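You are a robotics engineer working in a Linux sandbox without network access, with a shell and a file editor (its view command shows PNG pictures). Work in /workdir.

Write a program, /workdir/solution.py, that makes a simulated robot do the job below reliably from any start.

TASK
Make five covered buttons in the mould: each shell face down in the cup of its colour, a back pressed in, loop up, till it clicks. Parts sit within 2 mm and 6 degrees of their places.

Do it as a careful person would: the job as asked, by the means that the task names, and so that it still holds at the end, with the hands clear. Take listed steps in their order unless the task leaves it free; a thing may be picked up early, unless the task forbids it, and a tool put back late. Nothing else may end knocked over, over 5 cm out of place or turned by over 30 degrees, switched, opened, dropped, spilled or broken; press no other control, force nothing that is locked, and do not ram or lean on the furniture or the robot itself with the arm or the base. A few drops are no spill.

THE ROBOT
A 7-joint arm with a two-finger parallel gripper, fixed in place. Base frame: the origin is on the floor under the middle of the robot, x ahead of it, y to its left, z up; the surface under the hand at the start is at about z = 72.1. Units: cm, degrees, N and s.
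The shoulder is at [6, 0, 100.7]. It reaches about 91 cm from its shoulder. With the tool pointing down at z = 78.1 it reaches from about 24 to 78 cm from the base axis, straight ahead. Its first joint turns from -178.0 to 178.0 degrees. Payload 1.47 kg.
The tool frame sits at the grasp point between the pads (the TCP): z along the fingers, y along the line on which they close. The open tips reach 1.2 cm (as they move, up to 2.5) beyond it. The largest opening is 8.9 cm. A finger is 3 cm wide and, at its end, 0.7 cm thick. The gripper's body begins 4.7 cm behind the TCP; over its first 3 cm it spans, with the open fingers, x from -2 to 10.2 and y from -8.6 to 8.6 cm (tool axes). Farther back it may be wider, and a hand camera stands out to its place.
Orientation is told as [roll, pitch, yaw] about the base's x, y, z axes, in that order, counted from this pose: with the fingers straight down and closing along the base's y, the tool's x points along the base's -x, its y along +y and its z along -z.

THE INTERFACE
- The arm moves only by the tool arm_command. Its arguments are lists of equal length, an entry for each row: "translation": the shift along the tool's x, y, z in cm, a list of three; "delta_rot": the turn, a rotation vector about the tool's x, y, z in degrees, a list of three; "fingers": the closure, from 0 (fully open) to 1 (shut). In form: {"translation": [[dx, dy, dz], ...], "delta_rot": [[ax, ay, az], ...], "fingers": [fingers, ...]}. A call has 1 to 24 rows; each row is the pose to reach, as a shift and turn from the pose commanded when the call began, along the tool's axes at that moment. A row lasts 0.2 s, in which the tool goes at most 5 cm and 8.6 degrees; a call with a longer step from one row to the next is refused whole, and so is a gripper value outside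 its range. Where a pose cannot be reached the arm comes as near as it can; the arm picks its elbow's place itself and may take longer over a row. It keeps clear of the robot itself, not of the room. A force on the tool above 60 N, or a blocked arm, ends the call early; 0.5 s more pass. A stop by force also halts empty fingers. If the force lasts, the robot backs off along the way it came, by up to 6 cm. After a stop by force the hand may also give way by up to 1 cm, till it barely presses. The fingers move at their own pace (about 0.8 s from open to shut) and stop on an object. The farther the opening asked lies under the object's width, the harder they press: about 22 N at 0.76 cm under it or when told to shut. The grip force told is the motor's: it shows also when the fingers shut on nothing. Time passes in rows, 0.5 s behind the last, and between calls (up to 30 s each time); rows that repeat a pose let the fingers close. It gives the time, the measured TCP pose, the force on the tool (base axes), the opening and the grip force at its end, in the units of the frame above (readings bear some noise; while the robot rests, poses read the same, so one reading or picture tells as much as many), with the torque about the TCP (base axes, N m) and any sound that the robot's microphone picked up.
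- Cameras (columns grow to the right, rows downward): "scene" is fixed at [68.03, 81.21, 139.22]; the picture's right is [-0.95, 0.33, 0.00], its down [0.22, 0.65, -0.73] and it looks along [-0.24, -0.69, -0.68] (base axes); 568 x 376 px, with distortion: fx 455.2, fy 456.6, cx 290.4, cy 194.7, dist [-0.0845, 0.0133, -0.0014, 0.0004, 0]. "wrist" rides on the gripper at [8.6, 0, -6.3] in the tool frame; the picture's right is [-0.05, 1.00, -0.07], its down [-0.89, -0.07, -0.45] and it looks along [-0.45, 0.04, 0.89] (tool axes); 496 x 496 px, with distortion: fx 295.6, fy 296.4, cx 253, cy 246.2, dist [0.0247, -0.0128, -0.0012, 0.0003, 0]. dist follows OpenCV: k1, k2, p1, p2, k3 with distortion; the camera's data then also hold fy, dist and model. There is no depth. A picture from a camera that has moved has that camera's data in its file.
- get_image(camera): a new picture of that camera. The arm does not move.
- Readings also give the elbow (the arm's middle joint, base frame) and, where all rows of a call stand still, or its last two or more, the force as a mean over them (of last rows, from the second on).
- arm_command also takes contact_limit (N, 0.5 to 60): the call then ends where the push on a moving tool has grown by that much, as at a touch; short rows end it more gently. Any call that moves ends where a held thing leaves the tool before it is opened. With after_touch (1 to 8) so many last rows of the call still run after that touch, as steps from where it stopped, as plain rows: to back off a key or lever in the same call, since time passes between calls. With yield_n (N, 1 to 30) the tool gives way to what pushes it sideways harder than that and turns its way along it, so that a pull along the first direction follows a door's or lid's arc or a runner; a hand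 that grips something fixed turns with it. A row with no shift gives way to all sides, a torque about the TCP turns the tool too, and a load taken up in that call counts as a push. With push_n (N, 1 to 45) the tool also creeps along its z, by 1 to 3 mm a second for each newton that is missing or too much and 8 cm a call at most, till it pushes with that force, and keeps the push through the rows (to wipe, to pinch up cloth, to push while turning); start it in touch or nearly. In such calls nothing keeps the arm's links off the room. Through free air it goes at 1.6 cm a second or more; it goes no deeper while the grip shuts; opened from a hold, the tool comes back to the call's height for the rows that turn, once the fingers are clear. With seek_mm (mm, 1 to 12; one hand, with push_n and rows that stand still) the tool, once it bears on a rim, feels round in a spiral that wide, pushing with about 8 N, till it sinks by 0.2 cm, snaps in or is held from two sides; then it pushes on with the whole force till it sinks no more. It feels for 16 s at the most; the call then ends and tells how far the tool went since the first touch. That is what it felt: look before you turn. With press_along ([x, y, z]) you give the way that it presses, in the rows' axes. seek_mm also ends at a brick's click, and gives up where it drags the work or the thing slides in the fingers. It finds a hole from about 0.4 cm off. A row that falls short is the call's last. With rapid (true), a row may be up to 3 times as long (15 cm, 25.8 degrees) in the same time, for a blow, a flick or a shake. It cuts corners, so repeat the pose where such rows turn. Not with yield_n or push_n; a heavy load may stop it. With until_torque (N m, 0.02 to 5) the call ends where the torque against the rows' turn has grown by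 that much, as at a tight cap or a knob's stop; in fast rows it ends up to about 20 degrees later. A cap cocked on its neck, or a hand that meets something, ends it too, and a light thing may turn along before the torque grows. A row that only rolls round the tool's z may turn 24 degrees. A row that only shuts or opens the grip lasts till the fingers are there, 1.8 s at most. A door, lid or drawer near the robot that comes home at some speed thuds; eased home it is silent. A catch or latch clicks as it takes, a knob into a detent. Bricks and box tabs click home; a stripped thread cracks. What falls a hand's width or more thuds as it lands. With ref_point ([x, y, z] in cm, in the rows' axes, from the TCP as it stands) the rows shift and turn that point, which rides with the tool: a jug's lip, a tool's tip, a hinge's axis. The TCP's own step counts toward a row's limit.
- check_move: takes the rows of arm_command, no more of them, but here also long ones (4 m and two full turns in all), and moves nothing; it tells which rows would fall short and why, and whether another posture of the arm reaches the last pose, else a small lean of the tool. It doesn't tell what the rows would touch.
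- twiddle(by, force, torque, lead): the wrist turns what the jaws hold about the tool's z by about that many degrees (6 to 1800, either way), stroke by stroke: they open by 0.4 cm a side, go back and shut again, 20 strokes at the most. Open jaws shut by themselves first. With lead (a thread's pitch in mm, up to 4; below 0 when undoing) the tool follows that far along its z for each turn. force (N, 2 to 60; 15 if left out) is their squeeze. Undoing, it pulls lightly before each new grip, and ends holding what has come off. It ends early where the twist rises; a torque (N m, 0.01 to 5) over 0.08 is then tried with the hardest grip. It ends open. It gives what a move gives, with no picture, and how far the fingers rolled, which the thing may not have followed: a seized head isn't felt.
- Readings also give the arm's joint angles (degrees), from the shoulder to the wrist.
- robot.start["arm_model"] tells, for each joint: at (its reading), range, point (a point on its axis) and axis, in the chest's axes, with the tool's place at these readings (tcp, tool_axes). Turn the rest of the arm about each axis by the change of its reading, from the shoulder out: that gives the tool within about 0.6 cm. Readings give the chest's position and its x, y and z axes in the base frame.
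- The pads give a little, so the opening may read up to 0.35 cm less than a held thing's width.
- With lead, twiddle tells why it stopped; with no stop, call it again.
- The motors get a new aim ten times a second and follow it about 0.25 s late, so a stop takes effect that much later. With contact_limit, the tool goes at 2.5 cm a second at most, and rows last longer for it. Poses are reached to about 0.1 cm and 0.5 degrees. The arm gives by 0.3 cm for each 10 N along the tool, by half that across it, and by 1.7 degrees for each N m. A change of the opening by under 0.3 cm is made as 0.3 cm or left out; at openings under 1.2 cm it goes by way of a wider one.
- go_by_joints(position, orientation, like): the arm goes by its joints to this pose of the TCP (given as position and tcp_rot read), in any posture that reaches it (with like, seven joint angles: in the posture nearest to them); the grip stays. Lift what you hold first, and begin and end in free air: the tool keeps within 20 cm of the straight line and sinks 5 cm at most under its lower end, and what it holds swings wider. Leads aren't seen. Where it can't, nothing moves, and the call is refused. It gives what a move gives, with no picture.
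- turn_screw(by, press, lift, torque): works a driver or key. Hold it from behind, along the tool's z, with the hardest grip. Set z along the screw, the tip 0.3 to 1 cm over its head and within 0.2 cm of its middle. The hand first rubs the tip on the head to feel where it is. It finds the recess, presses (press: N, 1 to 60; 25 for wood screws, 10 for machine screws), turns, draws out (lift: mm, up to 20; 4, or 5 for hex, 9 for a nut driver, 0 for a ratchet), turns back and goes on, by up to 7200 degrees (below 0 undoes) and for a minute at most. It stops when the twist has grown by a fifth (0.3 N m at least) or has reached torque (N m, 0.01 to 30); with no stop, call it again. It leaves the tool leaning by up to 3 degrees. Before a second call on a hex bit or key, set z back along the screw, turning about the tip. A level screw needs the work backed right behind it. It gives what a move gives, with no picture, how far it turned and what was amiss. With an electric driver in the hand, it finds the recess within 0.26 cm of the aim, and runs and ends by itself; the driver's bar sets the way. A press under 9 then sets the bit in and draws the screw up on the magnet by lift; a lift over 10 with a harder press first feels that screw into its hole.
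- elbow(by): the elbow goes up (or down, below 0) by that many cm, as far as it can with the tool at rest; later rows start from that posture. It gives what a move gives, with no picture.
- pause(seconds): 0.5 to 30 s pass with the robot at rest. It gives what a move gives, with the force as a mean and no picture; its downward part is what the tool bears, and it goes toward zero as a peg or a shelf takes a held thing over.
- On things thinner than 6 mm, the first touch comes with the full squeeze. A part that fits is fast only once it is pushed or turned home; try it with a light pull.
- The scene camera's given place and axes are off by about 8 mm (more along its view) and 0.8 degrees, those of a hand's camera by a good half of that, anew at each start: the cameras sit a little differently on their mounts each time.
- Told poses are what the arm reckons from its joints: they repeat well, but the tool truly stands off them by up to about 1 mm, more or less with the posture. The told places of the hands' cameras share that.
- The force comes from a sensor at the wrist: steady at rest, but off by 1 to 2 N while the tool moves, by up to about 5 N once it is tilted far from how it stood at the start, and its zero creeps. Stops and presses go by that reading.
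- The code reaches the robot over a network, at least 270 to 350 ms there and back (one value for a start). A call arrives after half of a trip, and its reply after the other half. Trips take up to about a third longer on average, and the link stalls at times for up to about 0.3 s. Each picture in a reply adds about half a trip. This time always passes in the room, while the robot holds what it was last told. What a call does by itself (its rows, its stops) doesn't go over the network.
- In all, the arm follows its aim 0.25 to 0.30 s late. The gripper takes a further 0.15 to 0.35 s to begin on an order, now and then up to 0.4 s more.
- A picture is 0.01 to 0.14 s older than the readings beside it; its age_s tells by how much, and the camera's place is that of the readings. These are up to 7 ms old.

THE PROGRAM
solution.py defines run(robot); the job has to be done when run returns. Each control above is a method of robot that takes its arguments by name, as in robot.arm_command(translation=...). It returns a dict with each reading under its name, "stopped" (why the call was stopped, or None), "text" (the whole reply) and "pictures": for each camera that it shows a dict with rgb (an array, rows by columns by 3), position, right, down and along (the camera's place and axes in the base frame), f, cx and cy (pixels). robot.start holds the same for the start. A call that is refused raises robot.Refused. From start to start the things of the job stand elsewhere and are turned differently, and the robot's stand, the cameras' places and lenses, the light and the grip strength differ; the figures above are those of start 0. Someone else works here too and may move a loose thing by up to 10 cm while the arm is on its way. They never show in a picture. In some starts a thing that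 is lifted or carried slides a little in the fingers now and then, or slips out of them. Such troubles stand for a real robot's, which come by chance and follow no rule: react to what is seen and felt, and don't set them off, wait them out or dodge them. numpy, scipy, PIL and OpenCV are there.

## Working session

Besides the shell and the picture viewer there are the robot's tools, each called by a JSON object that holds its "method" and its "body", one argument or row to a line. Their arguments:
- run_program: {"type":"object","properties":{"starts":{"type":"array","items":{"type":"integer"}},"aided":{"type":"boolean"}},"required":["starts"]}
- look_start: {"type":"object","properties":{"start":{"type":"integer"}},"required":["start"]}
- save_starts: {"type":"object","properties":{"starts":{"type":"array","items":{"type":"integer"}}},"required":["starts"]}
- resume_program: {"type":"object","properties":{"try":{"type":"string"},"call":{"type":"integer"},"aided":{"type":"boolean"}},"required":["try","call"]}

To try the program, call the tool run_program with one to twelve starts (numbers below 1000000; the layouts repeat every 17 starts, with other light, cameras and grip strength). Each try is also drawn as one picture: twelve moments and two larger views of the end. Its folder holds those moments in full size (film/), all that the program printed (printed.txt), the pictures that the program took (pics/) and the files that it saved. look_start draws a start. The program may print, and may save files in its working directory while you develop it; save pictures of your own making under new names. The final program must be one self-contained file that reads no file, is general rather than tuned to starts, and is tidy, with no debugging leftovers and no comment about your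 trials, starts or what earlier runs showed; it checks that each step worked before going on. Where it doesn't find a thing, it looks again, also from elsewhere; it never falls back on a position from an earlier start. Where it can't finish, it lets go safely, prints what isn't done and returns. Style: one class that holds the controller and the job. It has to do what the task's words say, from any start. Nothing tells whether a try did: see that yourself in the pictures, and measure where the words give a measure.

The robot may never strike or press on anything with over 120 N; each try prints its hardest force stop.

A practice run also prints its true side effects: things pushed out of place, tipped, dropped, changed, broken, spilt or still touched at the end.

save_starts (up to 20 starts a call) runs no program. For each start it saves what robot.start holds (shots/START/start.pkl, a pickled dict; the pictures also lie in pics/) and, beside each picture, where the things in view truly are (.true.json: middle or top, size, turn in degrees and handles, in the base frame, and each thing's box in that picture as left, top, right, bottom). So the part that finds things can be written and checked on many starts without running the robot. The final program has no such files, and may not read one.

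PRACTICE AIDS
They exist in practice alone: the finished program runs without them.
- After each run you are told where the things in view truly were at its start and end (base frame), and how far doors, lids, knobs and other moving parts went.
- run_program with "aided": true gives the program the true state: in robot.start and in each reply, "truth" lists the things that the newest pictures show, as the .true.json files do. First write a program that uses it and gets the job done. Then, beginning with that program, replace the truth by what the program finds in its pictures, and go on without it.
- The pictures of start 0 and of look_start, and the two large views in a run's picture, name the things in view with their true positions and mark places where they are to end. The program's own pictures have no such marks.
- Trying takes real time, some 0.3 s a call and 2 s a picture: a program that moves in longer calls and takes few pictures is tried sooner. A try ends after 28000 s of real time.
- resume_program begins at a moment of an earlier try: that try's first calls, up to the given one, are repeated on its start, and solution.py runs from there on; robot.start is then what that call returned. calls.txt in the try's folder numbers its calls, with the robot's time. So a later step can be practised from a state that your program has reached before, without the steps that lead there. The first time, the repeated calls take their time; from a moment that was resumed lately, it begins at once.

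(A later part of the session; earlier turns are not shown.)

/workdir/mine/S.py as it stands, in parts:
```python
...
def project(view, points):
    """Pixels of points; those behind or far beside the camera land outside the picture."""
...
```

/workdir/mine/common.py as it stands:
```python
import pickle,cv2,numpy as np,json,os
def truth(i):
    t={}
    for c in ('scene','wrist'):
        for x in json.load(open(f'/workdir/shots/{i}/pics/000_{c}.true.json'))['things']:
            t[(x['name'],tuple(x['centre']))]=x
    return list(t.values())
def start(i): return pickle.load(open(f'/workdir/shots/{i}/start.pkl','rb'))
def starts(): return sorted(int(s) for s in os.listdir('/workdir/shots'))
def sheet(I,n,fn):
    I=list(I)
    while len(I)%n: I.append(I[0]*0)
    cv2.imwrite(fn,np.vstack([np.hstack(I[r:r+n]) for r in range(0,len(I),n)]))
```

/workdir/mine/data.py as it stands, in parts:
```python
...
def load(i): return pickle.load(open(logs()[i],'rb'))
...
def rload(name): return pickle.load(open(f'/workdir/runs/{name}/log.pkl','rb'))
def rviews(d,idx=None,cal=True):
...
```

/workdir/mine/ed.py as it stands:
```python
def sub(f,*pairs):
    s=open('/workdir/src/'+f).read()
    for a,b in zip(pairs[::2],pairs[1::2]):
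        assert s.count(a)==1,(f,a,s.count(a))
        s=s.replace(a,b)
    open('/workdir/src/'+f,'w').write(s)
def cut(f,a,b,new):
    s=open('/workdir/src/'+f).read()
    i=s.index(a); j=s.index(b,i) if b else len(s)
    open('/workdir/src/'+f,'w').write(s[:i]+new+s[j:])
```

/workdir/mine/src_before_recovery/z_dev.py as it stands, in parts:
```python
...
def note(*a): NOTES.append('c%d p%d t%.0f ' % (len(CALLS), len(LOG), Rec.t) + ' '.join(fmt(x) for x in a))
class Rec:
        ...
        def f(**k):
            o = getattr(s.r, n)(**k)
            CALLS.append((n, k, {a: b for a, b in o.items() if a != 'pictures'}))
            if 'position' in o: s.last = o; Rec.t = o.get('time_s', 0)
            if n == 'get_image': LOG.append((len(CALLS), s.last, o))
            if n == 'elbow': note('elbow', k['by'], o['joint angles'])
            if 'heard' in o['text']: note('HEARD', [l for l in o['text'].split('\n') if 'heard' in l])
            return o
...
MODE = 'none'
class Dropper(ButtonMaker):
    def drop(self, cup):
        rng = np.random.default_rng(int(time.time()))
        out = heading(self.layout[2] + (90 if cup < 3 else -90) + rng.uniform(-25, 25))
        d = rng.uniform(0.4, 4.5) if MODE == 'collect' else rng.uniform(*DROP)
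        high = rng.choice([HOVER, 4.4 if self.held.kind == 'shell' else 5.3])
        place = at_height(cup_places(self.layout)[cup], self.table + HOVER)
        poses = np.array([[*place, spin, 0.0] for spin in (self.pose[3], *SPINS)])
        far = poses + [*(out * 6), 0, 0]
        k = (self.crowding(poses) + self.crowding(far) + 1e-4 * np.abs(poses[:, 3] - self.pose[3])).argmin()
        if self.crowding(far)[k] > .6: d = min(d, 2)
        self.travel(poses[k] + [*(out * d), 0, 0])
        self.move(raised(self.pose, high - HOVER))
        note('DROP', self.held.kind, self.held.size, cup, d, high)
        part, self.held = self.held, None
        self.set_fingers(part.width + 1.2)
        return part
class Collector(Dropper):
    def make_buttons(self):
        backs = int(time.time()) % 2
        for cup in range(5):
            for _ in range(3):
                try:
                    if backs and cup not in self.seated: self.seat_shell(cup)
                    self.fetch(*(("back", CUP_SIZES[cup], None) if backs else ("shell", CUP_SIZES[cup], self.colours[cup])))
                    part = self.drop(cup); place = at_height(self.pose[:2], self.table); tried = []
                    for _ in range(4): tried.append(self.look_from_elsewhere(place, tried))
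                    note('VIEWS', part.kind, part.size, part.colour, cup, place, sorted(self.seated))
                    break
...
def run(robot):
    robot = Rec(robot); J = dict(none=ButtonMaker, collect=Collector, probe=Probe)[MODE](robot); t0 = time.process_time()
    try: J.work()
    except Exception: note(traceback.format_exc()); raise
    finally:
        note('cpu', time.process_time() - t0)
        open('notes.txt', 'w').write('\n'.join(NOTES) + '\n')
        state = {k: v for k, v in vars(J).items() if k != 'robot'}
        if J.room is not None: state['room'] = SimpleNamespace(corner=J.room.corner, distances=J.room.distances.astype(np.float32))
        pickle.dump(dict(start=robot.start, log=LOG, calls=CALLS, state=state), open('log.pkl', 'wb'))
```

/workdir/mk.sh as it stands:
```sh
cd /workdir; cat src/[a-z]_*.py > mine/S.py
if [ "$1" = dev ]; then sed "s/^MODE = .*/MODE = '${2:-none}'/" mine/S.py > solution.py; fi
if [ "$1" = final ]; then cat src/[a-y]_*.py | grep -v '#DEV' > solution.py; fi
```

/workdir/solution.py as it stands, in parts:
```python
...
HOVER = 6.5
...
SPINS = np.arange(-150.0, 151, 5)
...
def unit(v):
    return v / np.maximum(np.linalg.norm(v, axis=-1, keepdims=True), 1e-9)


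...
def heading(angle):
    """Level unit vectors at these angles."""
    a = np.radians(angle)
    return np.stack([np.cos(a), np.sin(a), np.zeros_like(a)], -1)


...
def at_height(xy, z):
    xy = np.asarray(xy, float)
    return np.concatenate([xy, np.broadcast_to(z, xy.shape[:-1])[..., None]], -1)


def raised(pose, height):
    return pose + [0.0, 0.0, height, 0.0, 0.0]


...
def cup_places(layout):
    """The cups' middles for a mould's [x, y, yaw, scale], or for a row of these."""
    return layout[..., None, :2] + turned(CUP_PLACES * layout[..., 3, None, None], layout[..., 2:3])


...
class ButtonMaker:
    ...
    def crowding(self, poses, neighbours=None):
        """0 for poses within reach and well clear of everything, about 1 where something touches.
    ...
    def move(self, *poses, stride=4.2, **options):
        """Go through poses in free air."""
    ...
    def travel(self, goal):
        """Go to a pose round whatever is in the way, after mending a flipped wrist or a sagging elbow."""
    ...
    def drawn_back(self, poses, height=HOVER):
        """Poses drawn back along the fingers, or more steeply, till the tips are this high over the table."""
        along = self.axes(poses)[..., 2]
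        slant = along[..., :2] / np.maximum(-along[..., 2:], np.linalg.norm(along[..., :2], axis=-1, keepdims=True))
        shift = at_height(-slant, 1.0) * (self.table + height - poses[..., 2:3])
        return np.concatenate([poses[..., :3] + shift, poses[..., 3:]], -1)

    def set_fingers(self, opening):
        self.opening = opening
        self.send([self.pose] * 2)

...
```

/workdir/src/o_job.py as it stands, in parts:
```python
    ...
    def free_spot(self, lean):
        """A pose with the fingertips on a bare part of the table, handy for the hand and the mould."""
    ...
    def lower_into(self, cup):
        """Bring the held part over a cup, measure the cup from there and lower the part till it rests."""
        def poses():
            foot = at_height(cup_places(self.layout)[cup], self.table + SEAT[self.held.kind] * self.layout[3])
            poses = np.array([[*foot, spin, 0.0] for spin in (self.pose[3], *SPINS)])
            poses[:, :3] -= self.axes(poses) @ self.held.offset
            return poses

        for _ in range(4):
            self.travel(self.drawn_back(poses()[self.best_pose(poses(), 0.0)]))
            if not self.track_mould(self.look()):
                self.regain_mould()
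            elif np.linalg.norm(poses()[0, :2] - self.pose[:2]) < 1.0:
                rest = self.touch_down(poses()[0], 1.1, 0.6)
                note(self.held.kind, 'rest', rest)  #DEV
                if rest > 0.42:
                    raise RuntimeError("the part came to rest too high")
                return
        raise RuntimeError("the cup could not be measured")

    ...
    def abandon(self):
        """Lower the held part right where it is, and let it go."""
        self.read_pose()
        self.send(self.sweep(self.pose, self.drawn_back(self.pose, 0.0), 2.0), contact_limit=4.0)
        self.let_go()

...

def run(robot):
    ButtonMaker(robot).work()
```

```bash
cd /workdir && cat > /tmp/e.py <<'E'
import sys; sys.path.insert(0,'mine')
from ed import *
sub('o_job.py', '''                if rest > 0.42:
                    raise RuntimeError("the part came to rest too high")
                return
''', '''                if rest < -0.35:
                    self.seated.discard(cup)
                if not -0.35 <= rest < 0.42:
                    raise RuntimeError("the part did not come to rest on its seat")
                return
''', 'self.drawn_back(self.pose, 0.0), 2.0), contact_limit=4.0)', 'self.drawn_back(self.pose, 0.0), 2.5), contact_limit=4.0)')
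cut('z_dev.py', 'class Dropper', 'def run(robot)', '''class Dropper(ButtonMaker):
    dropped = set(); rng = np.random.default_rng(int(time.time() * 1000))
    def lower_into(self, cup):
        key = (self.held.kind, cup); rng = self.rng
        if key in self.dropped or (self.dropped.add(key) or rng.random() > 0.6): return super().lower_into(cup)
        lean = 0.0
        if MODE == 'drop':
            out = heading(self.layout[2] + (90 if cup < 3 else -90) + rng.uniform(-100, 100))
            d = rng.uniform(0.4, 4.5); high = rng.choice([HOVER, 4.4 if self.held.kind == 'shell' else 5.3])
            if d > 2.5 and self.clicked: high = HOVER
            place = at_height(cup_places(self.layout)[cup], self.table + HOVER)
            poses = np.array([[*place, spin, 0.0] for spin in (self.pose[3], *SPINS)])
            far = poses + [*(out * 6), 0, 0]
            k = (self.crowding(poses) + self.crowding(far) + 1e-4 * np.abs(poses[:, 3] - self.pose[3])).argmin()
            if self.crowding(far)[k] > .6: d = min(d, 2)
            self.travel(poses[k] + [*(out * d), 0, 0])
        else:
            lean, d, high = rng.choice([-45, 55, 65, 70]), 0, rng.uniform(4, 7)
            self.travel(raised(self.free_spot(lean), HOVER))
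        self.move(raised(self.pose, high - HOVER))
        note('DROP', self.held.kind, self.held.size, cup, d, high, lean)
        self.lost, self.held = self.held, None
        self.lost.foot = at_height(self.pose[:2], self.table)
        if MODE == 'tumble' and rng.random() < 0.25:
            note('WRONG FOOT'); self.lost.foot = at_height(self.layout[:2] + unit(self.layout[:2] - self.pose[:2]) * 10, self.table)
        self.set_fingers(self.lost.width + 1.2)
        raise RuntimeError("dropped on purpose")
''')
sub('z_dev.py', 'dict(none=ButtonMaker, collect=Collector, probe=Probe)[MODE]', "(ButtonMaker if MODE == 'none' else Dropper)")
E
python3 /tmp/e.py && sh mk.sh dev && cat > mine/lint.py <<'E'
import ast,builtins,sys,re,symtable
src=open(sys.argv[1]).read(); t=ast.parse(src); top=symtable.symtable(src,'s','exec')
G={s.get_name() for s in top.get_symbols() if s.is_assigned() or s.is_imported() or s.is_namespace()}
def walk(tb):
    for s in tb.get_symbols():
        if s.is_global() and s.is_referenced() and s.get_name() not in G and not hasattr(builtins,s.get_name()): print('undefined',s.get_name(),tb.get_name())
        if tb.get_type()=='function' and s.is_local() and not s.is_referenced() and s.get_name()!='_' and not any(s.get_name() in c.get_identifiers() for c in tb.get_children()): print('unused local',s.get_name(),tb.get_name())
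    for c in tb.get_children(): walk(c)
walk(top)
for g in G:
    if len(re.findall(r'\b'+g+r'\b',src))<2: print('unused',g)
for c in t.body:
    if isinstance(c,ast.ClassDef) and c.name=='ButtonMaker':
        M={f.name for f in c.body if isinstance(f,ast.FunctionDef)}
        A=[(n.attr,isinstance(n.ctx,ast.Store)) for n in ast.walk(c) if isinstance(n,ast.Attribute) and isinstance(n.value,ast.Name) and n.value.id=='self']
        print('no such attr',{a for a,s in A if not s}-M-{a for a,s in A if s}); print('unused',(M|{a for a,s in A if s})-{a for a,s in A if not s})
print('longest',max(map(len,src.split('\n'))),len(src.split('\n')))
E
python3 mine/lint.py solution.py
```

```text
unused local tip mask_hand
unused local side mask_hand
unused local .0 genexpr
unused local .0 genexpr
unused local view mould_rings
unused local table mould_rings
unused local peak spot_mould
unused local .0 genexpr
unused local points colour_cast
unused local .0 genexpr
unused local xy spot_discs
unused local .0 genexpr
unused local .0 genexpr
unused local across loop_streaks
unused local bar loop_streaks
unused local .0 genexpr
unused local gap scores
unused local around wood_tint
unused local .0 genexpr
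unused local .0 genexpr
unused local .0 genexpr
unused local cups low_things
unused local stride move
unused local .0 genexpr
unused local place forget
unused local place neighbours
unused local .0 genexpr
unused local .0 genexpr
unused local .0 genexpr
unused local .0 genexpr
unused local .0 genexpr
unused local .0 genexpr
unused local foot poses
unused local more press
unused local .0 genexpr
unused local .0 genexpr
unused local .0 genexpr
unused local .0 genexpr
unused local place lower_into
no such attr set()
unused {'__init__', 'work'}
longest 146 1466
```

```bash
cd /workdir && sed -i "/unused local/d" mine/lint.py && sh mk.sh dev drop && python3 mine/lint.py solution.py
```

```text
no such attr set()
unused {'__init__', 'work'}
longest 146 1466
```

{"method": "run_program", "body": {
  "starts": [57,58],
  "aided": true
}}

```text
start 57: the program ran to its end; ended at 2800 s after 1258 calls; force stops 0; side effects: none; picture: runs/016_start57/film.png
truly, at the start (base frame, cm): red button shell middle [21.9, 47.0, 73.3], turned 127.0 degrees; green button shell middle [40.8, 12.4, 73.3], turned -112.0 degrees; blue button shell middle [30.3, 57.0, 73.3], turned 148.0 degrees; yellow button shell middle [50.4, 29.8, 73.3], turned 133.0 degrees; pink button shell middle [26.6, 25.1, 73.3], turned -10.0 degrees; large button back middle [21.5, 40.1, 73.6], turned 156.0 degrees; large button back middle [43.6, 7.8, 73.6], turned -135.0 degrees; large button back middle [19.6, 54.1, 73.6], turned -5.0 degrees; small button back middle [48.1, 18.6, 73.6], turned -84.0 degrees; small button back middle [39.8, 60.0, 73.6], turned -19.0 degrees; button mould middle [36.2, 35.2, 74.0], turned -73.0 degrees; lint roller middle [46.1, 47.3, 75.2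], turned 145.0 degrees; small green basket middle [68.3, 21.8, 76.0], turned 111.0 degrees; grey button shell middle [13.7, 44.4, 73.3], turned 161.0 degrees
truly, at the end (base frame, cm): red button shell middle [37.1, 41.7, 75.1], turned 96.0 degrees; green button shell middle [38.9, 36.0, 75.1], turned -80.0 degrees; blue button shell middle [40.6, 30.3, 75.1], turned 115.0 degrees; yellow button shell middle [32.4, 37.1, 75.1], turned 145.0 degrees; pink button shell middle [30.7, 30.7, 74.2], turned 69.0 degrees; large button back middle [37.1, 41.7, 76.0], turned 138.0 degrees; large button back middle [40.6, 30.3, 76.0], turned -82.0 degrees; large button back middle [38.9, 36.0, 76.0], turned -22.0 degrees; small button back middle [48.1, 18.6, 73.6], turned -84.0 degrees; small button back middle [32.4, 37.1, 76.0], turned -18.0 degrees; button mould middle [36.2, 35.2, 74.0], turned -73.0 degrees; lint roller middle [46.1, 47.3, 75.2], turned 145.0 degrees; grey button shell middle [13.7, 44.4, 73.3], turned 161.0 degrees; small green basket middle [68.3, 21.8, 76.0], turned 111.0 degrees
Trouble: dropped on purpose
Trouble: the part slipped out of the fingers
Trouble: dropped on purpose
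Trouble: the part slipped out of the fingers
Trouble: dropped on purpose
Trouble: dropped on purpose
Trouble: the part was not found upright on the table
Trouble: the arm fell short of a pose
Trouble: the part was not found upright on the table
Trouble: dropped on purpose
Trouble: the part slipped out of the fingers
Trouble: the part slipped out of the fingers
Trouble: the part slipped out of the fingers
Trouble: dropped on purpose
Trouble: the part was not found upright on the table
Trouble: the part was not found upright on the table
Trouble: the part was not found upright on the table
Trouble: the part was not found upright on the table
Not done: the pink button.

start 58: the program ran to its end; ended at 845 s after 406 calls; force stops 0; side effects: none; picture: runs/016_start58/film.png
truly, at the start (base frame, cm): red button shell middle [20.1, 50.6, 72.5], turned 58.0 degrees; green button shell middle [57.8, 52.1, 72.5], turned 82.0 degrees; blue button shell middle [51.4, 38.6, 72.5], turned 47.0 degrees; yellow button shell middle [47.1, 31.6, 72.5], turned -139.0 degrees; pink button shell middle [27.9, 77.9, 72.5], turned -67.0 degrees; large button back middle [60.0, 25.3, 72.8], turned -154.0 degrees; large button back middle [24.5, 44.4, 72.8], turned 61.0 degrees; large button back middle [18.1, 70.6, 72.8], turned 55.0 degrees; small button back middle [41.8, 36.5, 72.8], turned -12.0 degrees; small button back middle [57.8, 29.9, 72.8], turned 41.0 degrees; grey button shell middle [15.1, 57.2, 72.5], turned -167.0 degrees; button mould middle [40.3, 50.5, 73.2], turned -17.0 degrees; lint roller middle [39.7, 64.8, 74.6], turned 149.0 degrees
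truly, at the end (base frame, cm): red button shell middle [35.0, 55.2, 74.4], turned 64.0 degrees; green button shell middle [41.1, 53.4, 74.4], turned -122.0 degrees; blue button shell middle [47.4, 51.5, 74.4], turned 125.0 degrees; yellow button shell middle [36.3, 48.3, 74.4], turned -97.0 degrees; pink button shell middle [42.4, 46.5, 74.4], turned -92.0 degrees; large button back middle [47.4, 51.5, 75.4], turned -139.0 degrees; large button back middle [41.1, 53.4, 75.4], turned -28.0 degrees; large button back middle [35.0, 55.2, 75.4], turned -153.0 degrees; small button back middle [36.3, 48.3, 75.4], turned -1.0 degrees; small button back middle [42.4, 46.5, 75.4], turned -148.0 degrees; button mould middle [40.3, 50.5, 73.2], turned -17.0 degrees; lint roller middle [39.7, 64.8, 74.6], turned 149.0 degrees; grey button shell middle [15.1, 57.2, 72.5], turned -167.0 degrees; small green basket middle [70.5, 44.2, 74.9], turned 166.0 degrees
Trouble: the fingers missed the part
Trouble: dropped on purpose
Trouble: dropped on purpose
Trouble: dropped on purpose
Trouble: dropped on purpose
Trouble: dropped on purpose
```

```bash
cd /workdir && cat > mine/n.sh <<'E'
grep -v ' best \| track \| press \| stock \| seen \| in cup \| HEARD \| elbow ' /workdir/runs/$1/notes.txt | cut -c1-${2:-150}
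E
sh mine/n.sh 016_start58
```

```text
c26 p12 t39 calibrate 8 12 [-0.29 0.59 0.25 0.31 -0.10 -0.08 71.85 40.24 50.40 343.03 1.07] 0.91
c34 p16 t62 calibrate 12 16 [-0.23 0.45 0.30 0.21 -0.12 -0.06 71.79 40.29 50.42 342.97 1.07] 0.93
c38 p16 t74 table 71.93 [-0.10 0.00 0.30]
c39 p16 t76 calibrate 12 16 [-0.24 0.56 0.19 0.32 -0.13 -0.05 71.93 40.28 50.41 342.96 1.07] 0.92
c40 p16 t83 STEP 0 False
c40 p16 t83 plan False [20.13 50.56 72.47 130.61 0.00] shift 0.00 lift 0.00 hold 0.51 True
c42 p17 t86 plan False [20.13 50.56 72.47 130.61 0.00] shift 0.00 lift 0.00 hold 0.51 True
c45 p17 t93 grip 3.19 4.06 [-0.01 0.02 0.57] 0.00
c46 p17 t94 TROUBLE the fingers missed the part None
c47 p17 t96 STEP 0 False
c47 p17 t96 plan False [20.13 50.56 72.47 130.61 0.00] shift 0.00 lift 0.00 hold 0.51 True
c51 p19 t100 plan False [22.80 55.71 72.47 106.78 0.00] shift 0.00 lift 0.00 hold 0.51 True
c53 p20 t103 plan False [22.76 55.76 72.47 106.73 0.00] shift 0.00 lift 0.00 hold 0.51 True
c56 p20 t110 grip 4.03 4.06 [-0.00 -0.01 0.58] 24.00
c59 p20 t116 DROP shell large 0 0.89 4.40 0.00
c60 p20 t117 TROUBLE dropped on purpose None
c69 p24 t132 sight 6531 [[[35.07 55.20 1.91] 1.25 0.79] [[35.06 55.21 1.91] 1.91 0.78] [[42.32 46.60 1.83] 15.64 0.40]]
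c70 p25 t132 STEP 0 True
c70 p25 t132 plan True [18.17 70.64 72.72 -23.25 5.00] shift 0.00 lift 0.00 hold 0.93 False
c72 p26 t148 plan True [18.23 70.61 72.72 -24.20 5.00] shift 0.00 lift 0.00 hold 0.93 False
c75 p26 t154 grip 0.53 0.41 [-0.24 -0.04 0.76] 22.70
c81 p26 t167 set down [12.29 64.40 71.93 -20.00 5.00] -0.02 0.22
c83 p26 t171 plan True [12.29 64.40 72.72 -20.08 0.00] shift 0.00 lift 0.00 hold 0.93 True
c85 p27 t173 plan True [12.38 64.35 72.72 -18.34 0.00] shift 0.00 lift 0.00 hold 0.93 True
c88 p27 t179 grip 0.57 0.41 [-0.02 -0.02 0.79] 22.50
c93 p28 t194 back rest 0.15
c99 p28 t203 STEP 1 False
c99 p28 t203 plan False [57.57 52.05 72.42 129.87 -15.00] shift 0.40 lift 0.03 hold 0.49 False
c102 p29 t209 plan False [57.52 52.07 72.42 129.83 -15.00] shift 0.40 lift 0.03 hold 0.49 False
c105 p29 t216 grip 4.03 4.06 [-0.04 0.02 0.52] 23.50
c110 p29 t229 set down [32.29 40.40 71.93 130.00 -15.00] -0.01 0.14
c112 p29 t233 plan False [32.29 40.40 72.47 128.05 0.00] shift 0.00 lift 0.00 hold 0.51 True
c114 p30 t235 plan False [32.35 40.39 72.47 128.12 0.00] shift 0.00 lift 0.00 hold 0.51 True
c117 p30 t242 grip 4.03 4.06 [0.07 0.01 0.57] 19.70
c123 p31 t259 shell rest 0.07
c126 p32 t262 STEP 2 False
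c126 p32 t262 plan False [51.39 38.58 72.47 -85.36 0.00] shift 0.00 lift 0.00 hold 0.51 True
c128 p33 t266 plan False [51.39 38.55 72.47 -85.34 0.00] shift 0.00 lift 0.00 hold 0.51 True
c131 p33 t274 grip 4.03 4.06 [0.02 -0.08 0.63] 23.30
c134 p33 t281 DROP shell large 2 2 6.50 0.00
c135 p33 t283 TROUBLE dropped on purpose None
c144 p37 t297 sight 5212 [[[47.35 51.44 1.90] 1.42 0.84] [[47.35 51.44 1.90] 1.41 0.84] [[47.19 52.04 0.81] 4.91 0.35]]
c145 p38 t297 STEP 2 True
c145 p38 t297 plan True [59.99 25.31 72.72 -0.11 0.00] shift 0.00 lift 0.00 hold 0.93 True
c147 p39 t312 plan True [60.00 25.27 72.72 -0.08 0.00] shift 0.00 lift 0.00 hold 0.93 True
c150 p39 t319 grip 0.57 0.41 [0.02 0.02 0.82] 22.50
c156 p40 t334 back rest 0.12
c162 p40 t343 STEP 3 False
c162 p40 t343 plan False [47.10 31.63 72.55 -7.58 0.00] shift 0.00 lift 0.00 hold 0.51 True
c164 p41 t347 plan False [47.12 31.62 72.55 -7.55 0.00] shift 0.00 lift 0.00 hold 0.51 True
c167 p41 t353 grip 3.04 3.10 [0.01 -0.02 0.66] 23.70
c170 p41 t359 DROP shell small 3 1.99 6.50 0.00
c171 p41 t361 TROUBLE dropped on purpose None
c179 p45 t371 sight 4318 [[[37.93 47.34 2.63] 3.53 0.81] [[36.14 48.68 2.06] 33.44 0.48] [[38.06 47.63 3.03] 38.96 0.47]]
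c179 p45 t371 plan False [37.87 47.37 74.88 88.69 0.00] shift 0.00 lift 0.00 hold 0.81 True
c183 p45 t389 grip 3.08 3.10 [-0.11 0.07 0.33] 19.90
c188 p45 t400 set down [32.30 40.39 71.93 90.00 5.00] 0.00 1.74
c198 p49 t412 sight 4197 [[[32.29 40.28 0.02] 3.97 0.79] [[32.04 40.37 0.64] 39.14 0.51] [[36.43 48.76 1.94] 20.26 0.26]]
c198 p49 t412 STEP 3 False
c198 p49 t412 plan False [32.29 40.28 72.55 48.13 0.00] shift 0.00 lift 0.00 hold 0.51 True
c200 p50 t425 plan False [32.29 40.36 72.55 48.08 0.00] shift 0.00 lift 0.00 hold 0.51 True
c203 p50 t432 grip 3.08 3.10 [-0.06 -0.00 0.64] 23.90
c208 p51 t443 shell rest 0.05
c211 p52 t446 STEP 4 False
c211 p52 t446 plan False [28.67 78.44 73.11 -34.27 35.00] shift 0.80 lift 0.00 hold 0.51 False
c213 p53 t452 plan False [28.69 78.44 73.11 -34.25 35.00] shift 0.80 lift 0.00 hold 0.51 False
c216 p53 t458 grip 3.08 3.10 [-1.41 0.05 0.37] 19.30
c222 p53 t473 set down [22.32 52.41 71.93 -40.00 35.00] 0.02 0.16
c224 p53 t478 plan False [22.32 52.41 72.55 -42.71 0.00] shift 0.00 lift 0.00 hold 0.51 True
c226 p54 t480 plan False [22.31 52.42 72.55 -42.71 0.00] shift 0.00 lift 0.00 hold 0.51 True
c229 p54 t487 grip 3.08 3.10 [0.01 0.04 0.59] 23.80
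c232 p54 t494 DROP shell small 4 4.41 6.50 0.00
c233 p54 t495 TROUBLE dropped on purpose None
c242 p58 t508 sight 3730 [[[43.33 41.06 -0.01] 2.67 0.82] [[43.33 41.05 -0.02] 3.19 0.81] [[42.80 43.36 0.27] 92.55 0.35]]
c242 p58 t508 plan False [43.18 40.71 72.24 26.50 0.00] shift -0.40 lift 0.00 hold 0.81 False
c246 p58 t526 grip 3.08 3.10 [0.45 0.04 0.28] 19.50
c252 p58 t540 set down [48.32 32.41 71.93 20.00 0.00] -0.08 2.63
c264 p62 t561 sight 2120 [[[48.34 32.51 -0.02] 3.02 0.78] [[48.26 32.54 0.02] 6.40 0.77] [[42.21 46.28 1.66] 47.51 0.26]]
c264 p62 t561 STEP 4 False
c264 p62 t561 plan False [48.34 32.51 72.55 -47.52 0.00] shift 0.00 lift 0.00 hold 0.51 True
c266 p63 t570 plan False [48.34 32.48 72.55 -47.49 0.00] shift 0.00 lift 0.00 hold 0.51 True
c269 p63 t577 grip 3.08 3.10 [-0.02 -0.05 0.66] 23.00
c274 p64 t589 shell rest 0.05
c277 p65 t592 STEP 1 True
c277 p65 t592 plan True [24.49 44.33 72.72 -5.36 0.00] shift 0.00 lift 0.00 hold 0.93 True
c279 p66 t595 plan True [24.52 44.37 72.72 -3.34 0.00] shift 0.00 lift 0.00 hold 0.93 True
c283 p66 t603 grip 0.53 0.41 [0.02 -0.13 0.78] 22.40
c288 p67 t616 back rest 0.13
c294 p67 t625 STEP 3 True
c294 p67 t625 plan True [41.83 36.46 72.72 -57.49 0.00] shift 0.00 lift 0.00 hold 0.93 True
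c296 p68 t628 plan True [41.80 36.47 72.72 -58.53 0.00] shift 0.00 lift 0.00 hold 0.93 True
c299 p68 t634 grip 0.53 0.41 [0.01 -0.04 0.83] 22.60
c304 p69 t645 back rest 0.14
c310 p69 t654 STEP 4 True
c310 p69 t654 plan True [57.90 30.02 72.73 -150.97 -10.00] shift 0.00 lift 0.00 hold 0.93 False
c312 p70 t659 plan True [57.85 30.04 72.73 -152.01 -10.00] shift 0.00 lift 0.00 hold 0.93 False
c315 p70 t665 grip 0.57 0.41 [0.27 0.03 0.73] 22.40
c320 p70 t676 set down [46.28 34.37 71.93 -150.00 -10.00] 0.01 0.10
c322 p70 t680 plan True [46.28 34.37 72.72 -149.95 0.00] shift 0.00 lift 0.00 hold 0.93 True
c324 p71 t682 plan True [46.39 34.37 72.72 -148.40 0.00] shift 0.00 lift 0.00 hold 0.93 True
c327 p71 t688 grip 0.57 0.41 [0.02 -0.03 0.72] 22.00
c330 p71 t693 DROP back small 4 4.11 6.50 0.00
c331 p71 t694 TROUBLE dropped on purpose None
c340 p75 t708 sight 4143 [[[39.00 40.80 1.06] 61.01 0.58] [[39.01 40.80 1.07] 60.99 0.58] [[39.94 57.99 0.32] 117.87 0.31]]
c348 p79 t723 sight 3650 [[[39.04 40.77 1.08] 61.16 0.58] [[42.34 46.81 2.46] 158.77 0.30] [[42.54 46.29 3.15] 161.75 0.28]]
c348 p79 t723 plan False [39.19 41.04 72.36 9.28 0.00] shift 0.00 lift 0.00 hold 0.81 True
c352 p79 t736 grip 2.47 2.52 [-0.35 0.06 -0.63] 23.80
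c357 p79 t749 set down [46.28 36.37 71.93 40.00 60.00] 0.06 1.26
c367 p83 t763 sight 3228 [[[46.24 36.05 1.94] 174.45 0.88] [[46.25 36.06 1.93] 175.11 0.88] [[48.58 42.80 0.80] 90.20 0.34]]
c367 p83 t763 plan False [47.06 35.65 73.96 -67.78 70.00] shift 0.40 lift 0.00 hold 0.81 False
c371 p83 t775 grip 2.51 2.52 [-0.40 -0.02 -0.74] 19.60
c376 p83 t790 set down [42.28 36.37 71.93 -80.00 -45.00] 0.06 62.67
c386 p87 t807 sight 3142 [[[43.26 35.80 0.07] 3.16 0.99] [[43.20 35.85 0.37] 22.04 0.58] [[42.65 46.48 3.03] 159.16 0.34]]
c386 p87 t807 STEP 4 True
c386 p87 t807 plan True [43.26 35.80 72.72 -20.86 0.00] shift 0.00 lift 0.00 hold 0.93 True
c388 p88 t815 plan True [43.25 35.83 72.72 -19.88 0.00] shift 0.00 lift 0.00 hold 0.93 True
c391 p88 t821 grip 0.53 0.41 [-0.01 -0.02 0.79] 22.40
c396 p89 t832 back rest 0.14
c406 p91 t844 cpu 118.40
```

```bash
cd /workdir && sh mine/n.sh 016_start57 140 | grep -v 'plan.*True$' | head -120
```

```text
c26 p12 t38 calibrate 8 12 [0.45 -0.02 0.02 0.26 -0.29 0.12 72.51 36.11 35.12 286.87 0.99] 0.86
c34 p16 t60 calibrate 11 16 [0.41 0.05 -0.32 0.27 -0.26 0.09 72.90 36.08 35.12 286.89 0.99] 0.90
c39 p16 t75 table 72.72 [0.40 -0.30 0.20]
c40 p16 t76 calibrate 12 16 [0.41 -0.07 -0.14 0.14 -0.27 0.09 72.72 36.07 35.12 286.90 0.99] 0.90
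c41 p16 t83 STEP 0 False
c47 p17 t93 grip 3.76 3.78 [0.01 -0.04 0.57] 23.80
c50 p17 t101 DROP shell large 0 1.84 6.50 0.00
c51 p17 t102 TROUBLE dropped on purpose None
c60 p21 t113 sight 5494 [[[38.68 41.89 2.55] 25.64 0.89] [[38.68 41.89 2.55] 25.56 0.87] [[38.68 41.89 2.55] 25.33 0.82]]
c64 p21 t132 grip 3.76 3.78 [0.46 -0.02 0.11] 23.70
c69 p21 t144 set down [24.07 47.12 72.72 -20.00 -25.00] -0.00 0.70
c80 p25 t160 sight 4290 [[[24.08 47.02 0.08] 0.74 0.82] [[24.22 46.92 0.76] 46.72 0.38] [[34.15 31.51 1.34] 8.01 0.34]]
c80 p25 t160 STEP 0 False
c85 p26 t179 grip 3.76 3.78 [0.01 -0.02 0.51] 27.50
c90 p27 t191 shell rest 0.13
c93 p28 t194 STEP 1 False
c93 p28 t194 plan False [40.19 12.78 73.12 130.34 -10.00] shift 0.80 lift 0.00 hold 0.48 False
c95 p29 t200 plan False [40.13 12.78 73.12 130.31 -10.00] shift 0.80 lift 0.00 hold 0.48 False
c98 p29 t207 grip 3.76 3.78 [-0.65 0.01 0.45] 22.10
c103 p29 t220 set down [24.06 47.09 72.72 130.00 -10.00] -0.02 0.31
c110 p30 t233 grip 3.72 3.78 [0.03 0.07 0.48] 27.40
c112 p30 t237 TROUBLE the part slipped out of the fingers stopped in row 3: the held thing left the tool; the commanded pose is now the meas
c120 p34 t248 sight 5130 [[[26.46 47.24 0.08] 2.50 0.84] [[26.21 47.36 0.06] 33.35 0.54] [[38.80 36.02 2.85] 177.64 0.28]]
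c120 p34 t248 STEP 1 False
c125 p35 t268 grip 3.76 3.78 [-0.01 -0.07 0.57] 22.50
c130 p36 t280 shell rest 0.07
c133 p37 t283 STEP 2 False
c138 p38 t294 grip 3.69 3.78 [-0.03 0.05 0.43] 28.00
c141 p38 t301 DROP shell large 2 2.14 4.40 0.00
c142 p38 t302 TROUBLE dropped on purpose None
c151 p42 t312 sight 4712 [[[39.87 32.23 2.57] 1.01 0.82] [[39.54 32.40 2.30] 28.47 0.46] [[40.85 29.95 2.56] 48.20 0.29]]
c155 p42 t330 grip 3.76 3.78 [0.04 0.02 0.22] 22.90
c160 p42 t342 set down [24.06 47.08 72.72 60.00 0.00] 0.05 0.72
c170 p46 t358 sight 3470 [[[24.02 47.09 0.06] 1.62 0.89] [[23.95 47.20 0.21] 22.21 0.57] [[39.63 31.35 3.79] 171.31 0.34]]
c170 p46 t358 STEP 2 False
c175 p47 t376 grip 3.69 3.78 [0.00 0.12 0.59] 27.50
c178 p47 t382 TROUBLE the part slipped out of the fingers stopped in row 7: the held thing left the tool; the commanded pose is now the meas
c189 p51 t401 sight 4720 [[[26.47 34.37 0.06] 1.02 0.89] [[26.47 34.37 0.05] 1.51 0.88] [[39.21 30.66 3.27] 145.92 0.27]]
c189 p51 t401 STEP 2 False
c194 p52 t421 grip 3.72 3.78 [-0.00 0.04 0.51] 22.70
c199 p53 t433 shell rest 0.14
c202 p54 t436 STEP 3 False
c207 p55 t446 grip 2.85 2.88 [0.01 -0.06 0.64] 22.60
c210 p55 t452 DROP shell small 3 1.04 4.40 0.00
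c211 p55 t453 TROUBLE dropped on purpose None
c221 p59 t467 sight 4142 [[[31.96 37.24 2.08] 18.91 0.78] [[32.26 37.37 2.46] 32.52 0.44] [[31.51 37.13 1.09] 27.02 0.33]]
c221 p59 t467 plan False [32.30 37.18 75.30 115.98 0.00] shift 0.00 lift 0.30 hold 0.48 False
c226 p59 t489 grip 2.89 2.88 [0.28 0.03 0.54] 22.70
c231 p59 t500 set down [24.07 47.09 72.72 110.00 -20.00] -0.01 0.91
c241 p63 t515 sight 3014 [[[23.98 47.06 0.08] 2.81 0.80] [[23.96 47.06 0.06] 4.98 0.76] [[24.64 47.05 -0.18] 50.86 0.44]]
c241 p63 t515 STEP 3 False
c246 p64 t533 grip 2.89 2.88 [0.02 -0.06 0.64] 27.80
c251 p65 t545 shell rest 0.07
c254 p66 t549 STEP 4 False
c259 p67 t558 grip 2.89 2.88 [0.02 -0.02 0.60] 23.30
c262 p67 t564 DROP shell small 4 2.36 6.50 0.00
c263 p67 t566 TROUBLE dropped on purpose None
c271 p71 t575 sight 3240 [[[30.16 30.50 1.70] 112.79 0.42] [[30.27 30.46 0.31] 73.72 0.39] [[34.26 31.42 2.89] 168.79 0.38]]
c279 p75 t594 sight 3196 [[[30.41 30.60 0.78] 105.92 0.44] [[30.16 30.40 1.65] 111.63 0.29] [[34.15 31.29 2.74] 173.00 0.28]]
c301 p86 t636 sight 6286 [[[34.19 31.41 2.77] 176.23 0.36] [[38.44 44.05 1.27] 71.18 0.26] [[38.69 43.92 0.59] 74.78 0.24]]
c309 p90 t677 sight 3593 [[[31.57 30.53 0.15] 77.28 0.40] [[30.36 30.25 0.65] 102.62 0.38] [[30.52 30.16 0.60] 101.81 0.37]]
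c318 p94 t697 sight 3541 [[[30.20 30.45 0.87] 109.63 0.43] [[31.18 30.81 0.39] 73.30 0.34] [[34.06 31.48 1.86] 10.81 0.27]]
c326 p98 t717 sight 3186 [[[34.97 33.01 0.92] 55.22 0.27] [[34.34 31.82 2.14] 5.13 0.25] [[34.07 31.47 1.70] 2.87 0.24]]
c335 p102 t740 sight 3674 [[[30.25 30.82 0.40] 101.72 0.27] [[34.11 31.52 1.86] 11.55 0.27] [[32.56 31.32 2.03] 72.58 0.24]]
c335 p102 t740 STEP 4 False
c371 p119 t818 TROUBLE the part was not found upright on the table None
c379 p123 t829 sight 3437 [[[30.29 30.49 0.39] 102.26 0.40] [[34.00 31.43 1.80] 11.16 0.29] [[31.27 31.37 2.53] 66.70 0.26]]
c387 p127 t849 sight 3232 [[[30.37 30.64 0.82] 106.77 0.44] [[30.05 30.62 -0.03] 106.08 0.37] [[30.46 30.34 0.98] 103.53 0.32]]
c409 p138 t887 sight 6357 [[[30.35 30.16 1.21] 114.07 0.34] [[34.10 31.39 1.68] 9.06 0.33] [[34.66 31.17 1.25] 125.06 0.27]]
c420 p142 t933 sight 3334 [[[34.27 31.41 2.90] 167.95 0.37] [[30.17 30.51 1.57] 112.39 0.36] [[31.09 31.14 1.41] 73.33 0.26]]
c428 p146 t953 sight 3597 [[[30.33 30.50 1.28] 115.88 0.34] [[32.51 30.57 1.67] 80.89 0.30] [[34.06 31.33 1.72] 11.18 0.29]]
c436 p150 t976 sight 3178 [[[34.06 31.43 1.73] 10.03 0.32] [[30.85 30.18 0.72] 126.36 0.25] [[38.53 44.18 0.92] 71.29 0.24]]
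c444 p154 t994 sight 3625 [[[29.99 30.54 0.99] 115.06 0.33] [[33.24 32.30 3.77] 123.86 0.29] [[34.05 31.46 1.90] 9.58 0.28]]
c452 p158 t1015 sight 3322 [[[30.06 30.43 0.72] 118.23 0.41] [[30.22 30.26 0.92] 115.13 0.39] [[30.93 30.26 2.29] 121.73 0.25]]
c460 p162 t1033 sight 3560 [[[30.25 30.42 0.77] 108.32 0.41] [[34.27 31.28 2.85] 169.60 0.41] [[31.24 31.23 1.11] 82.72 0.30]]
c460 p162 t1033 STEP 4 False
c473 p168 t1064 TROUBLE the arm fell short of a pose None
c491 p176 t1090 sight 5740 [[[40.20 30.58 3.17] 151.66 0.32] [[37.13 41.14 3.09] 157.70 0.28] [[38.82 35.43 3.11] 157.15 0.28]]
c499 p180 t1104 sight 3395 [[[31.11 31.10 1.45] 71.09 0.33] [[31.25 30.77 1.15] 66.36 0.33] [[30.59 30.30 0.26] 99.58 0.32]]
c499 p180 t1104 STEP 4 False
c530 p195 t1165 TROUBLE the part was not found upright on the table None
c539 p199 t1176 sight 3443 [[[30.28 30.47 0.44] 101.80 0.39] [[34.00 31.41 1.81] 10.99 0.30] [[34.05 31.55 2.53] 17.95 0.25]]
c547 p203 t1195 sight 3229 [[[30.39 30.62 0.73] 106.53 0.40] [[30.40 30.57 0.71] 105.85 0.38] [[30.03 30.67 -0.12] 105.02 0.34]]
c569 p214 t1235 sight 6401 [[[30.30 30.35 1.24] 113.87 0.34] [[34.11 31.52 1.68] 7.89 0.32] [[34.25 31.29 1.16] 12.91 0.27]]
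c580 p218 t1282 sight 3685 [[[34.23 31.29 2.89] 169.43 0.39] [[30.30 30.48 1.48] 82.45 0.32] [[31.45 30.59 0.40] 65.92 0.29]]
c588 p222 t1302 sight 3371 [[[31.51 30.61 0.29] 81.46 0.39] [[30.24 30.61 1.75] 85.39 0.39] [[34.24 31.40 3.07] 169.70 0.34]]
c596 p226 t1324 sight 3411 [[[38.65 43.86 0.92] 80.04 0.36] [[38.72 43.92 0.36] 82.83 0.34] [[32.24 31.46 1.54] 54.47 0.29]]
c604 p230 t1344 sight 2623 [[[35.22 32.46 0.55] 48.57 0.24] [[39.30 42.09 1.19] 86.07 0.23] [[38.50 44.09 0.84] 64.25 0.23]]
c604 p230 t1344 STEP 0 True
c609 p231 t1360 grip 0.53 0.38 [0.02 -0.02 0.79] 26.00
c614 p232 t1372 back rest -0.01
c617 p232 t1376 STEP 1 True
c623 p233 t1386 grip 0.53 0.38 [0.03 -0.01 0.78] 26.40
c626 p233 t1392 DROP back large 1 0.79 5.30 0.00
c627 p233 t1393 TROUBLE dropped on purpose None
c636 p237 t1405 sight 5144 [[[39.21 36.69 3.02] 13.27 0.88] [[40.80 30.47 2.95] 161.33 0.28] [[40.57 29.97 2.31] 159.80 0.27]]
c636 p237 t1405 plan True [39.03 36.36 76.63 -76.75 0.00] shift 0.00 lift 0.21 hold 0.66 False
c640 p237 t1419 grip 0.53 0.38 [-0.01 -0.39 0.96] 27.10
c645 p237 t1431 set down [24.05 35.11 72.72 -70.00 0.00] -0.14 13.57
c655 p241 t1446 sight 4997 [[[24.01 34.71 0.16] 1.80 1.00] [[39.56 35.74 2.01] 170.02 0.38] [[39.48 35.75 2.10] 169.56 0.35]]
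c655 p241 t1446 STEP 1 True
c660 p242 t1460 grip 0.49 0.38 [0.00 0.08 0.72] 26.30
c665 p243 t1471 back rest 0.08
c668 p243 t1475 STEP 2 True
c668 p243 t1475 plan True [43.54 7.24 73.60 -103.68 -15.00] shift 0.80 lift 0.33 hold 0.54 False
c670 p244 t1479 plan True [43.52 7.25 73.60 -105.70 -15.00] shift 0.80 lift 0.33 hold 0.54 False
c674 p244 t1486 grip 0.53 0.38 [-0.27 0.02 0.99] 26.30
c679 p244 t1499 set down [22.07 41.07 72.72 -100.00 -15.00] 0.37 0.40
c686 p245 t1510 grip 0.53 0.38 [0.05 -0.01 0.75] 26.20
c688 p245 t1513 TROUBLE the part slipped out of the fingers stopped in row 5: the held thing left the tool; the commanded pose is now the me
c696 p249 t1523 sight 4608 [[[25.98 37.50 0.16] 1.86 0.95] [[39.38 49.99 1.37] 132.13 0.42] [[40.04 49.43 1.44] 131.79 0.40]]
c697 p250 t1523 STEP 2 True
c702 p251 t1538 grip 0.53 0.38 [-0.08 0.02 0.79] 26.70
c703 p251 t1539 TROUBLE the part slipped out of the fingers stopped in row 4: the held thing left the tool; the commanded pose is now the me
c711 p255 t1549 sight 4896 [[[25.99 37.71 0.17] 1.17 1.00] [[29.66 34.52 2.59] 81.62 0.43] [[29.56 37.34 2.17] 98.22 0.41]]
c711 p255 t1549 STEP 3 True
c716 p256 t1564 grip 0.49 0.38 [-0.00 -0.07 0.67] 26.20
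c717 p256 t1566 TROUBLE the part slipped out of the fingers stopped in row 4: the held thing left the tool; the commanded pose is now the me
c726 p260 t1579 sight 1571 [[[39.69 59.83 0.12] 2.72 0.98] [[39.69 59.82 0.12] 2.74 0.98] [[35.03 44.38 1.90] 113.82 0.30]]
c726 p260 t1579 STEP 3 True
```

```bash
cd /workdir/mine && cat pics.py dshow.py && cat > zoom.py <<'E'
import sys
from data import *
import S
d=rload(sys.argv[1]); P=np.array([float(x) for x in sys.argv[2].split(',')]); P[2]+=d['state']['table']
V=rviews(d,[int(x) for x in sys.argv[3:]]); out=[]
for v in V:
    p=S.project(v,P); r=int(5*v.focal[0]/np.linalg.norm(v.place-P))
    im=cv2.getRectSubPix(v.rgb[:,:,::-1].astype(np.uint8),(2*r,2*r),tuple(map(float,p))); im=cv2.resize(im,(320,320),interpolation=cv2.INTER_CUBIC); cv2.putText(im,str(v.n),(3,14),0,.5,(0,255,255),1); out.append(im)
while len(out)%4: out.append(out[0]*0)
cv2.imwrite('s.png',np.vstack([np.hstack(out[i:i+4]) for i in range(0,len(out),4)]))
for t in V[0].truth or []:
    if np.linalg.norm(np.array(t.get('centre',t.get('middle',[0,0,0])))-P)<4: print(t)
E
python3 zoom.py 016_start57 30.7,30.7,1.5 68 69 70 71 72 73 74 75
```

```text
import sys
from data import *
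def show(run,idx,n=4,crop=None,k=1):
    d=pickle.load(open(f'/workdir/runs/{run}/log.pkl','rb')); I=[]
    for i in idx:
        im=d['log'][i-1][2]['pictures']['wrist']['rgb'][:,:,::-1].copy()
        if crop: im=cv2.resize(im[crop[0]:crop[1],crop[2]:crop[3]],None,fx=k,fy=k,interpolation=cv2.INTER_CUBIC)
        cv2.putText(im,str(i),(5,20),0,.6,(255,255,255),2); I.append(im)
    sheet(I,min(n,len(I)),'/workdir/mine/s.png')
if __name__=='__main__':
    c=sys.argv[1]=='-c'; a=sys.argv[1+c:]
    show(a[0],[int(x) for x in a[1:]],4,(220,460,130,370) if c else None,2)
import sys
from drops import *
D=pickle.load(open('D.pkl','rb'))
def crop(v,c,rings=(),h=48,k=2.5):
    u=S.project(v,c); M=np.array([[k,0,h*k-u[0]*k],[0,k,h*k-u[1]*k]])
    im=cv2.warpAffine(v.rgb[:,:,::-1].astype(np.uint8),M,(int(2*h*k),)*2,flags=cv2.INTER_CUBIC)
    for r in rings:
        for p in S.ring_pixels(r,S.spokes(20)): cv2.circle(im,tuple((((p-u)*k+h*k)*16).astype(int)),12,(0,255,0),-1,cv2.LINE_AA,4)
    return im
if __name__=='__main__':
    I=[]
    for i in map(int,sys.argv[1:]):
        s=D[i]
        for v in dviews(s):
            im=crop(v,np.array(s['true']['centre'])); cv2.putText(im,f"{i} t{s['true']['tilt']}",(3,14),0,.5,(0,255,255),1); I.append(im)
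    sheet(I,8,'s.png')
{'name': 'pink button shell', 'centre': [30.7, 30.7, 74.2], 'size': [2.9, 2.9, 1.1], 'yaw': 69.0, 'tilt': 81, 'foot_top_z': [72.3, 76.0]}
```

View /workdir/mine/s.png

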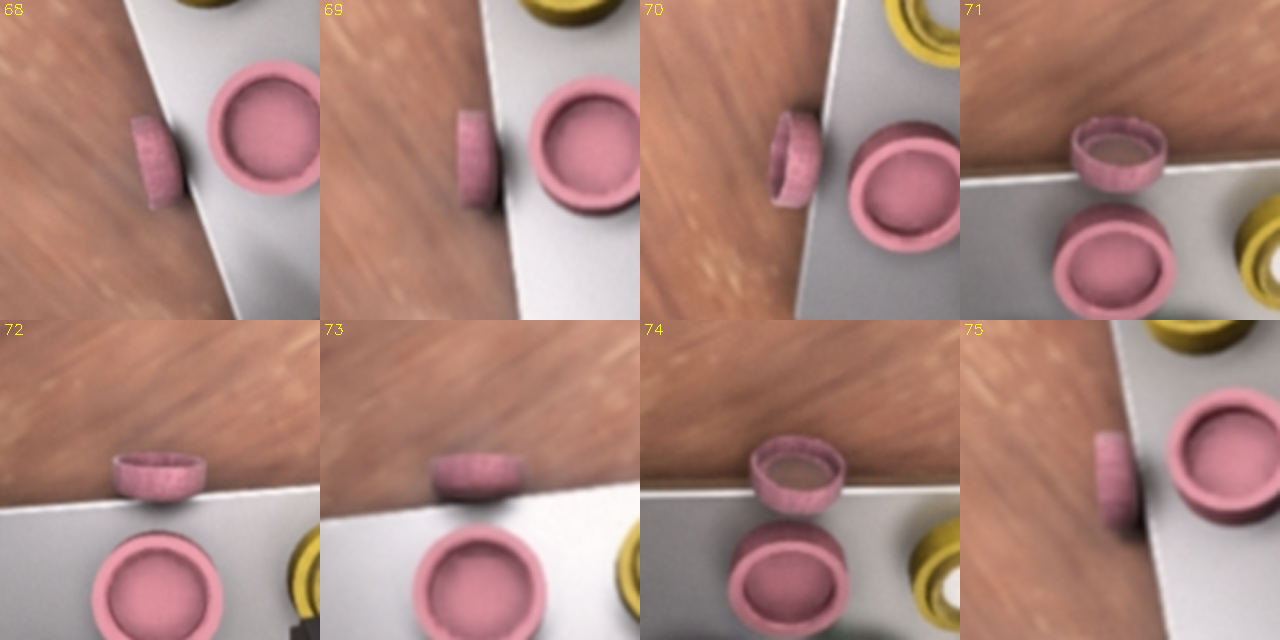

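```bash
cd /workdir/mine && cat drops.py | head -50; python3 - <<'E'
import pickle
D=pickle.load(open('D.pkl','rb')); s=D[0]; print(s.keys(), s['state'].keys(), s['true'])
E
```

```text
from data import *
import S,re
def build(pats=('013*',)):
    out=[]
    for pat in pats:
      for r in runs(pat):
        d=rload(r); J=job(d); L=open(f'/workdir/runs/{r}/notes.txt').read().split('\n')
        for l in L:
            if ' DROP ' in l: w=l.split(); dd,high=float(w[7]),float(w[8])
            if ' VIEWS ' in l:
                w=l.replace('[',' ').replace(']',' ').split(); p=int(w[1][1:]); kind,size,col,cup=w[4],w[5],w[6],int(w[7]); place=np.array(w[8:11],float); seated=[int(x) for x in w[11:]]
                name=f'{col} button shell' if kind=='shell' else f'{size} button back'
                before=[]
                for i in range(p-4): before+=[t for t in d['log'][i][2]['truth'] if t['name']==name]
                T={}
                for i in range(p-4,p):
                    for t in d['log'][i][2]['truth']:
                        if 'shell' in t['name'] or 'back' in t['name']: T[(t['name'],tuple(np.round(np.array(t['centre'])/1.5)))]=t
                new=[t for t in T.values() if t['name']==name and all(np.linalg.norm(np.array(t['centre'])-b['centre'])>.4 for b in before)]
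                out.append(dict(run=r,p=p,kind=kind,size=size,colour=None if col=='None' else col,cup=cup,place=place,seated=seated,d=dd,high=high,true=new[-1] if new else None,others=[t for t in T.values() if t not in new],
                   pics=[(d['log'][i][2]['pictures']['wrist'],{k:v for k,v in d['log'][i][1].items() if k!='pictures'}) for i in range(p-4,p)],state={k:d['state'][k] for k in ('mount','cast','table','layout','colours')}))
    return out
def dviews(s):
    V=[]
    for pic,r in s['pics']:
        v=S.make_view(pic,r); S.remount(v,s['state']['mount']); S.mask_hand(v,.3); v.cast=s['state']['cast']; V.append(v)
    return V
if __name__=='__main__':
    D=build(); pickle.dump(D,open('D.pkl','wb'))
    for i,s in sorted(enumerate(D),key=lambda a:(a[1]['kind'],a[1]['size'],a[1]['d'])):
        t=s['true']; L=s['state']['layout']
        if not t: print(i,s['kind'],s['size'],s['d'],s['high'],'not seen'); continue
        c=np.array(t['centre']); cp=S.cup_places(L)[s['cup']]
        print(i,s['run'],s['kind'],s['size'],'d',s['d'],'h',s['high'],'-> tilt',t['tilt'],'from cup %.1f'%np.linalg.norm(c[:2]-cp),'plate %.1f'%S.plate_distance(c[:2],L),'z %.1f'%(c[2]-s['state']['table']),np.round(np.array(t['foot_top_z'])-s['state']['table'],1),'from place %.1f'%np.linalg.norm(c[:2]-s['place'][:2]))
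dict_keys(['run', 'p', 'kind', 'size', 'colour', 'cup', 'place', 'seated', 'd', 'high', 'true', 'others', 'pics', 'state']) dict_keys(['mount', 'cast', 'table', 'layout', 'colours']) {'name': 'large button back', 'centre': [48.8, 35.4, 75.6], 'size': [3.3, 3.3, 1.7], 'yaw': 15.0, 'tilt': 12, 'foot_top_z': [74.3, 76.9]}
```

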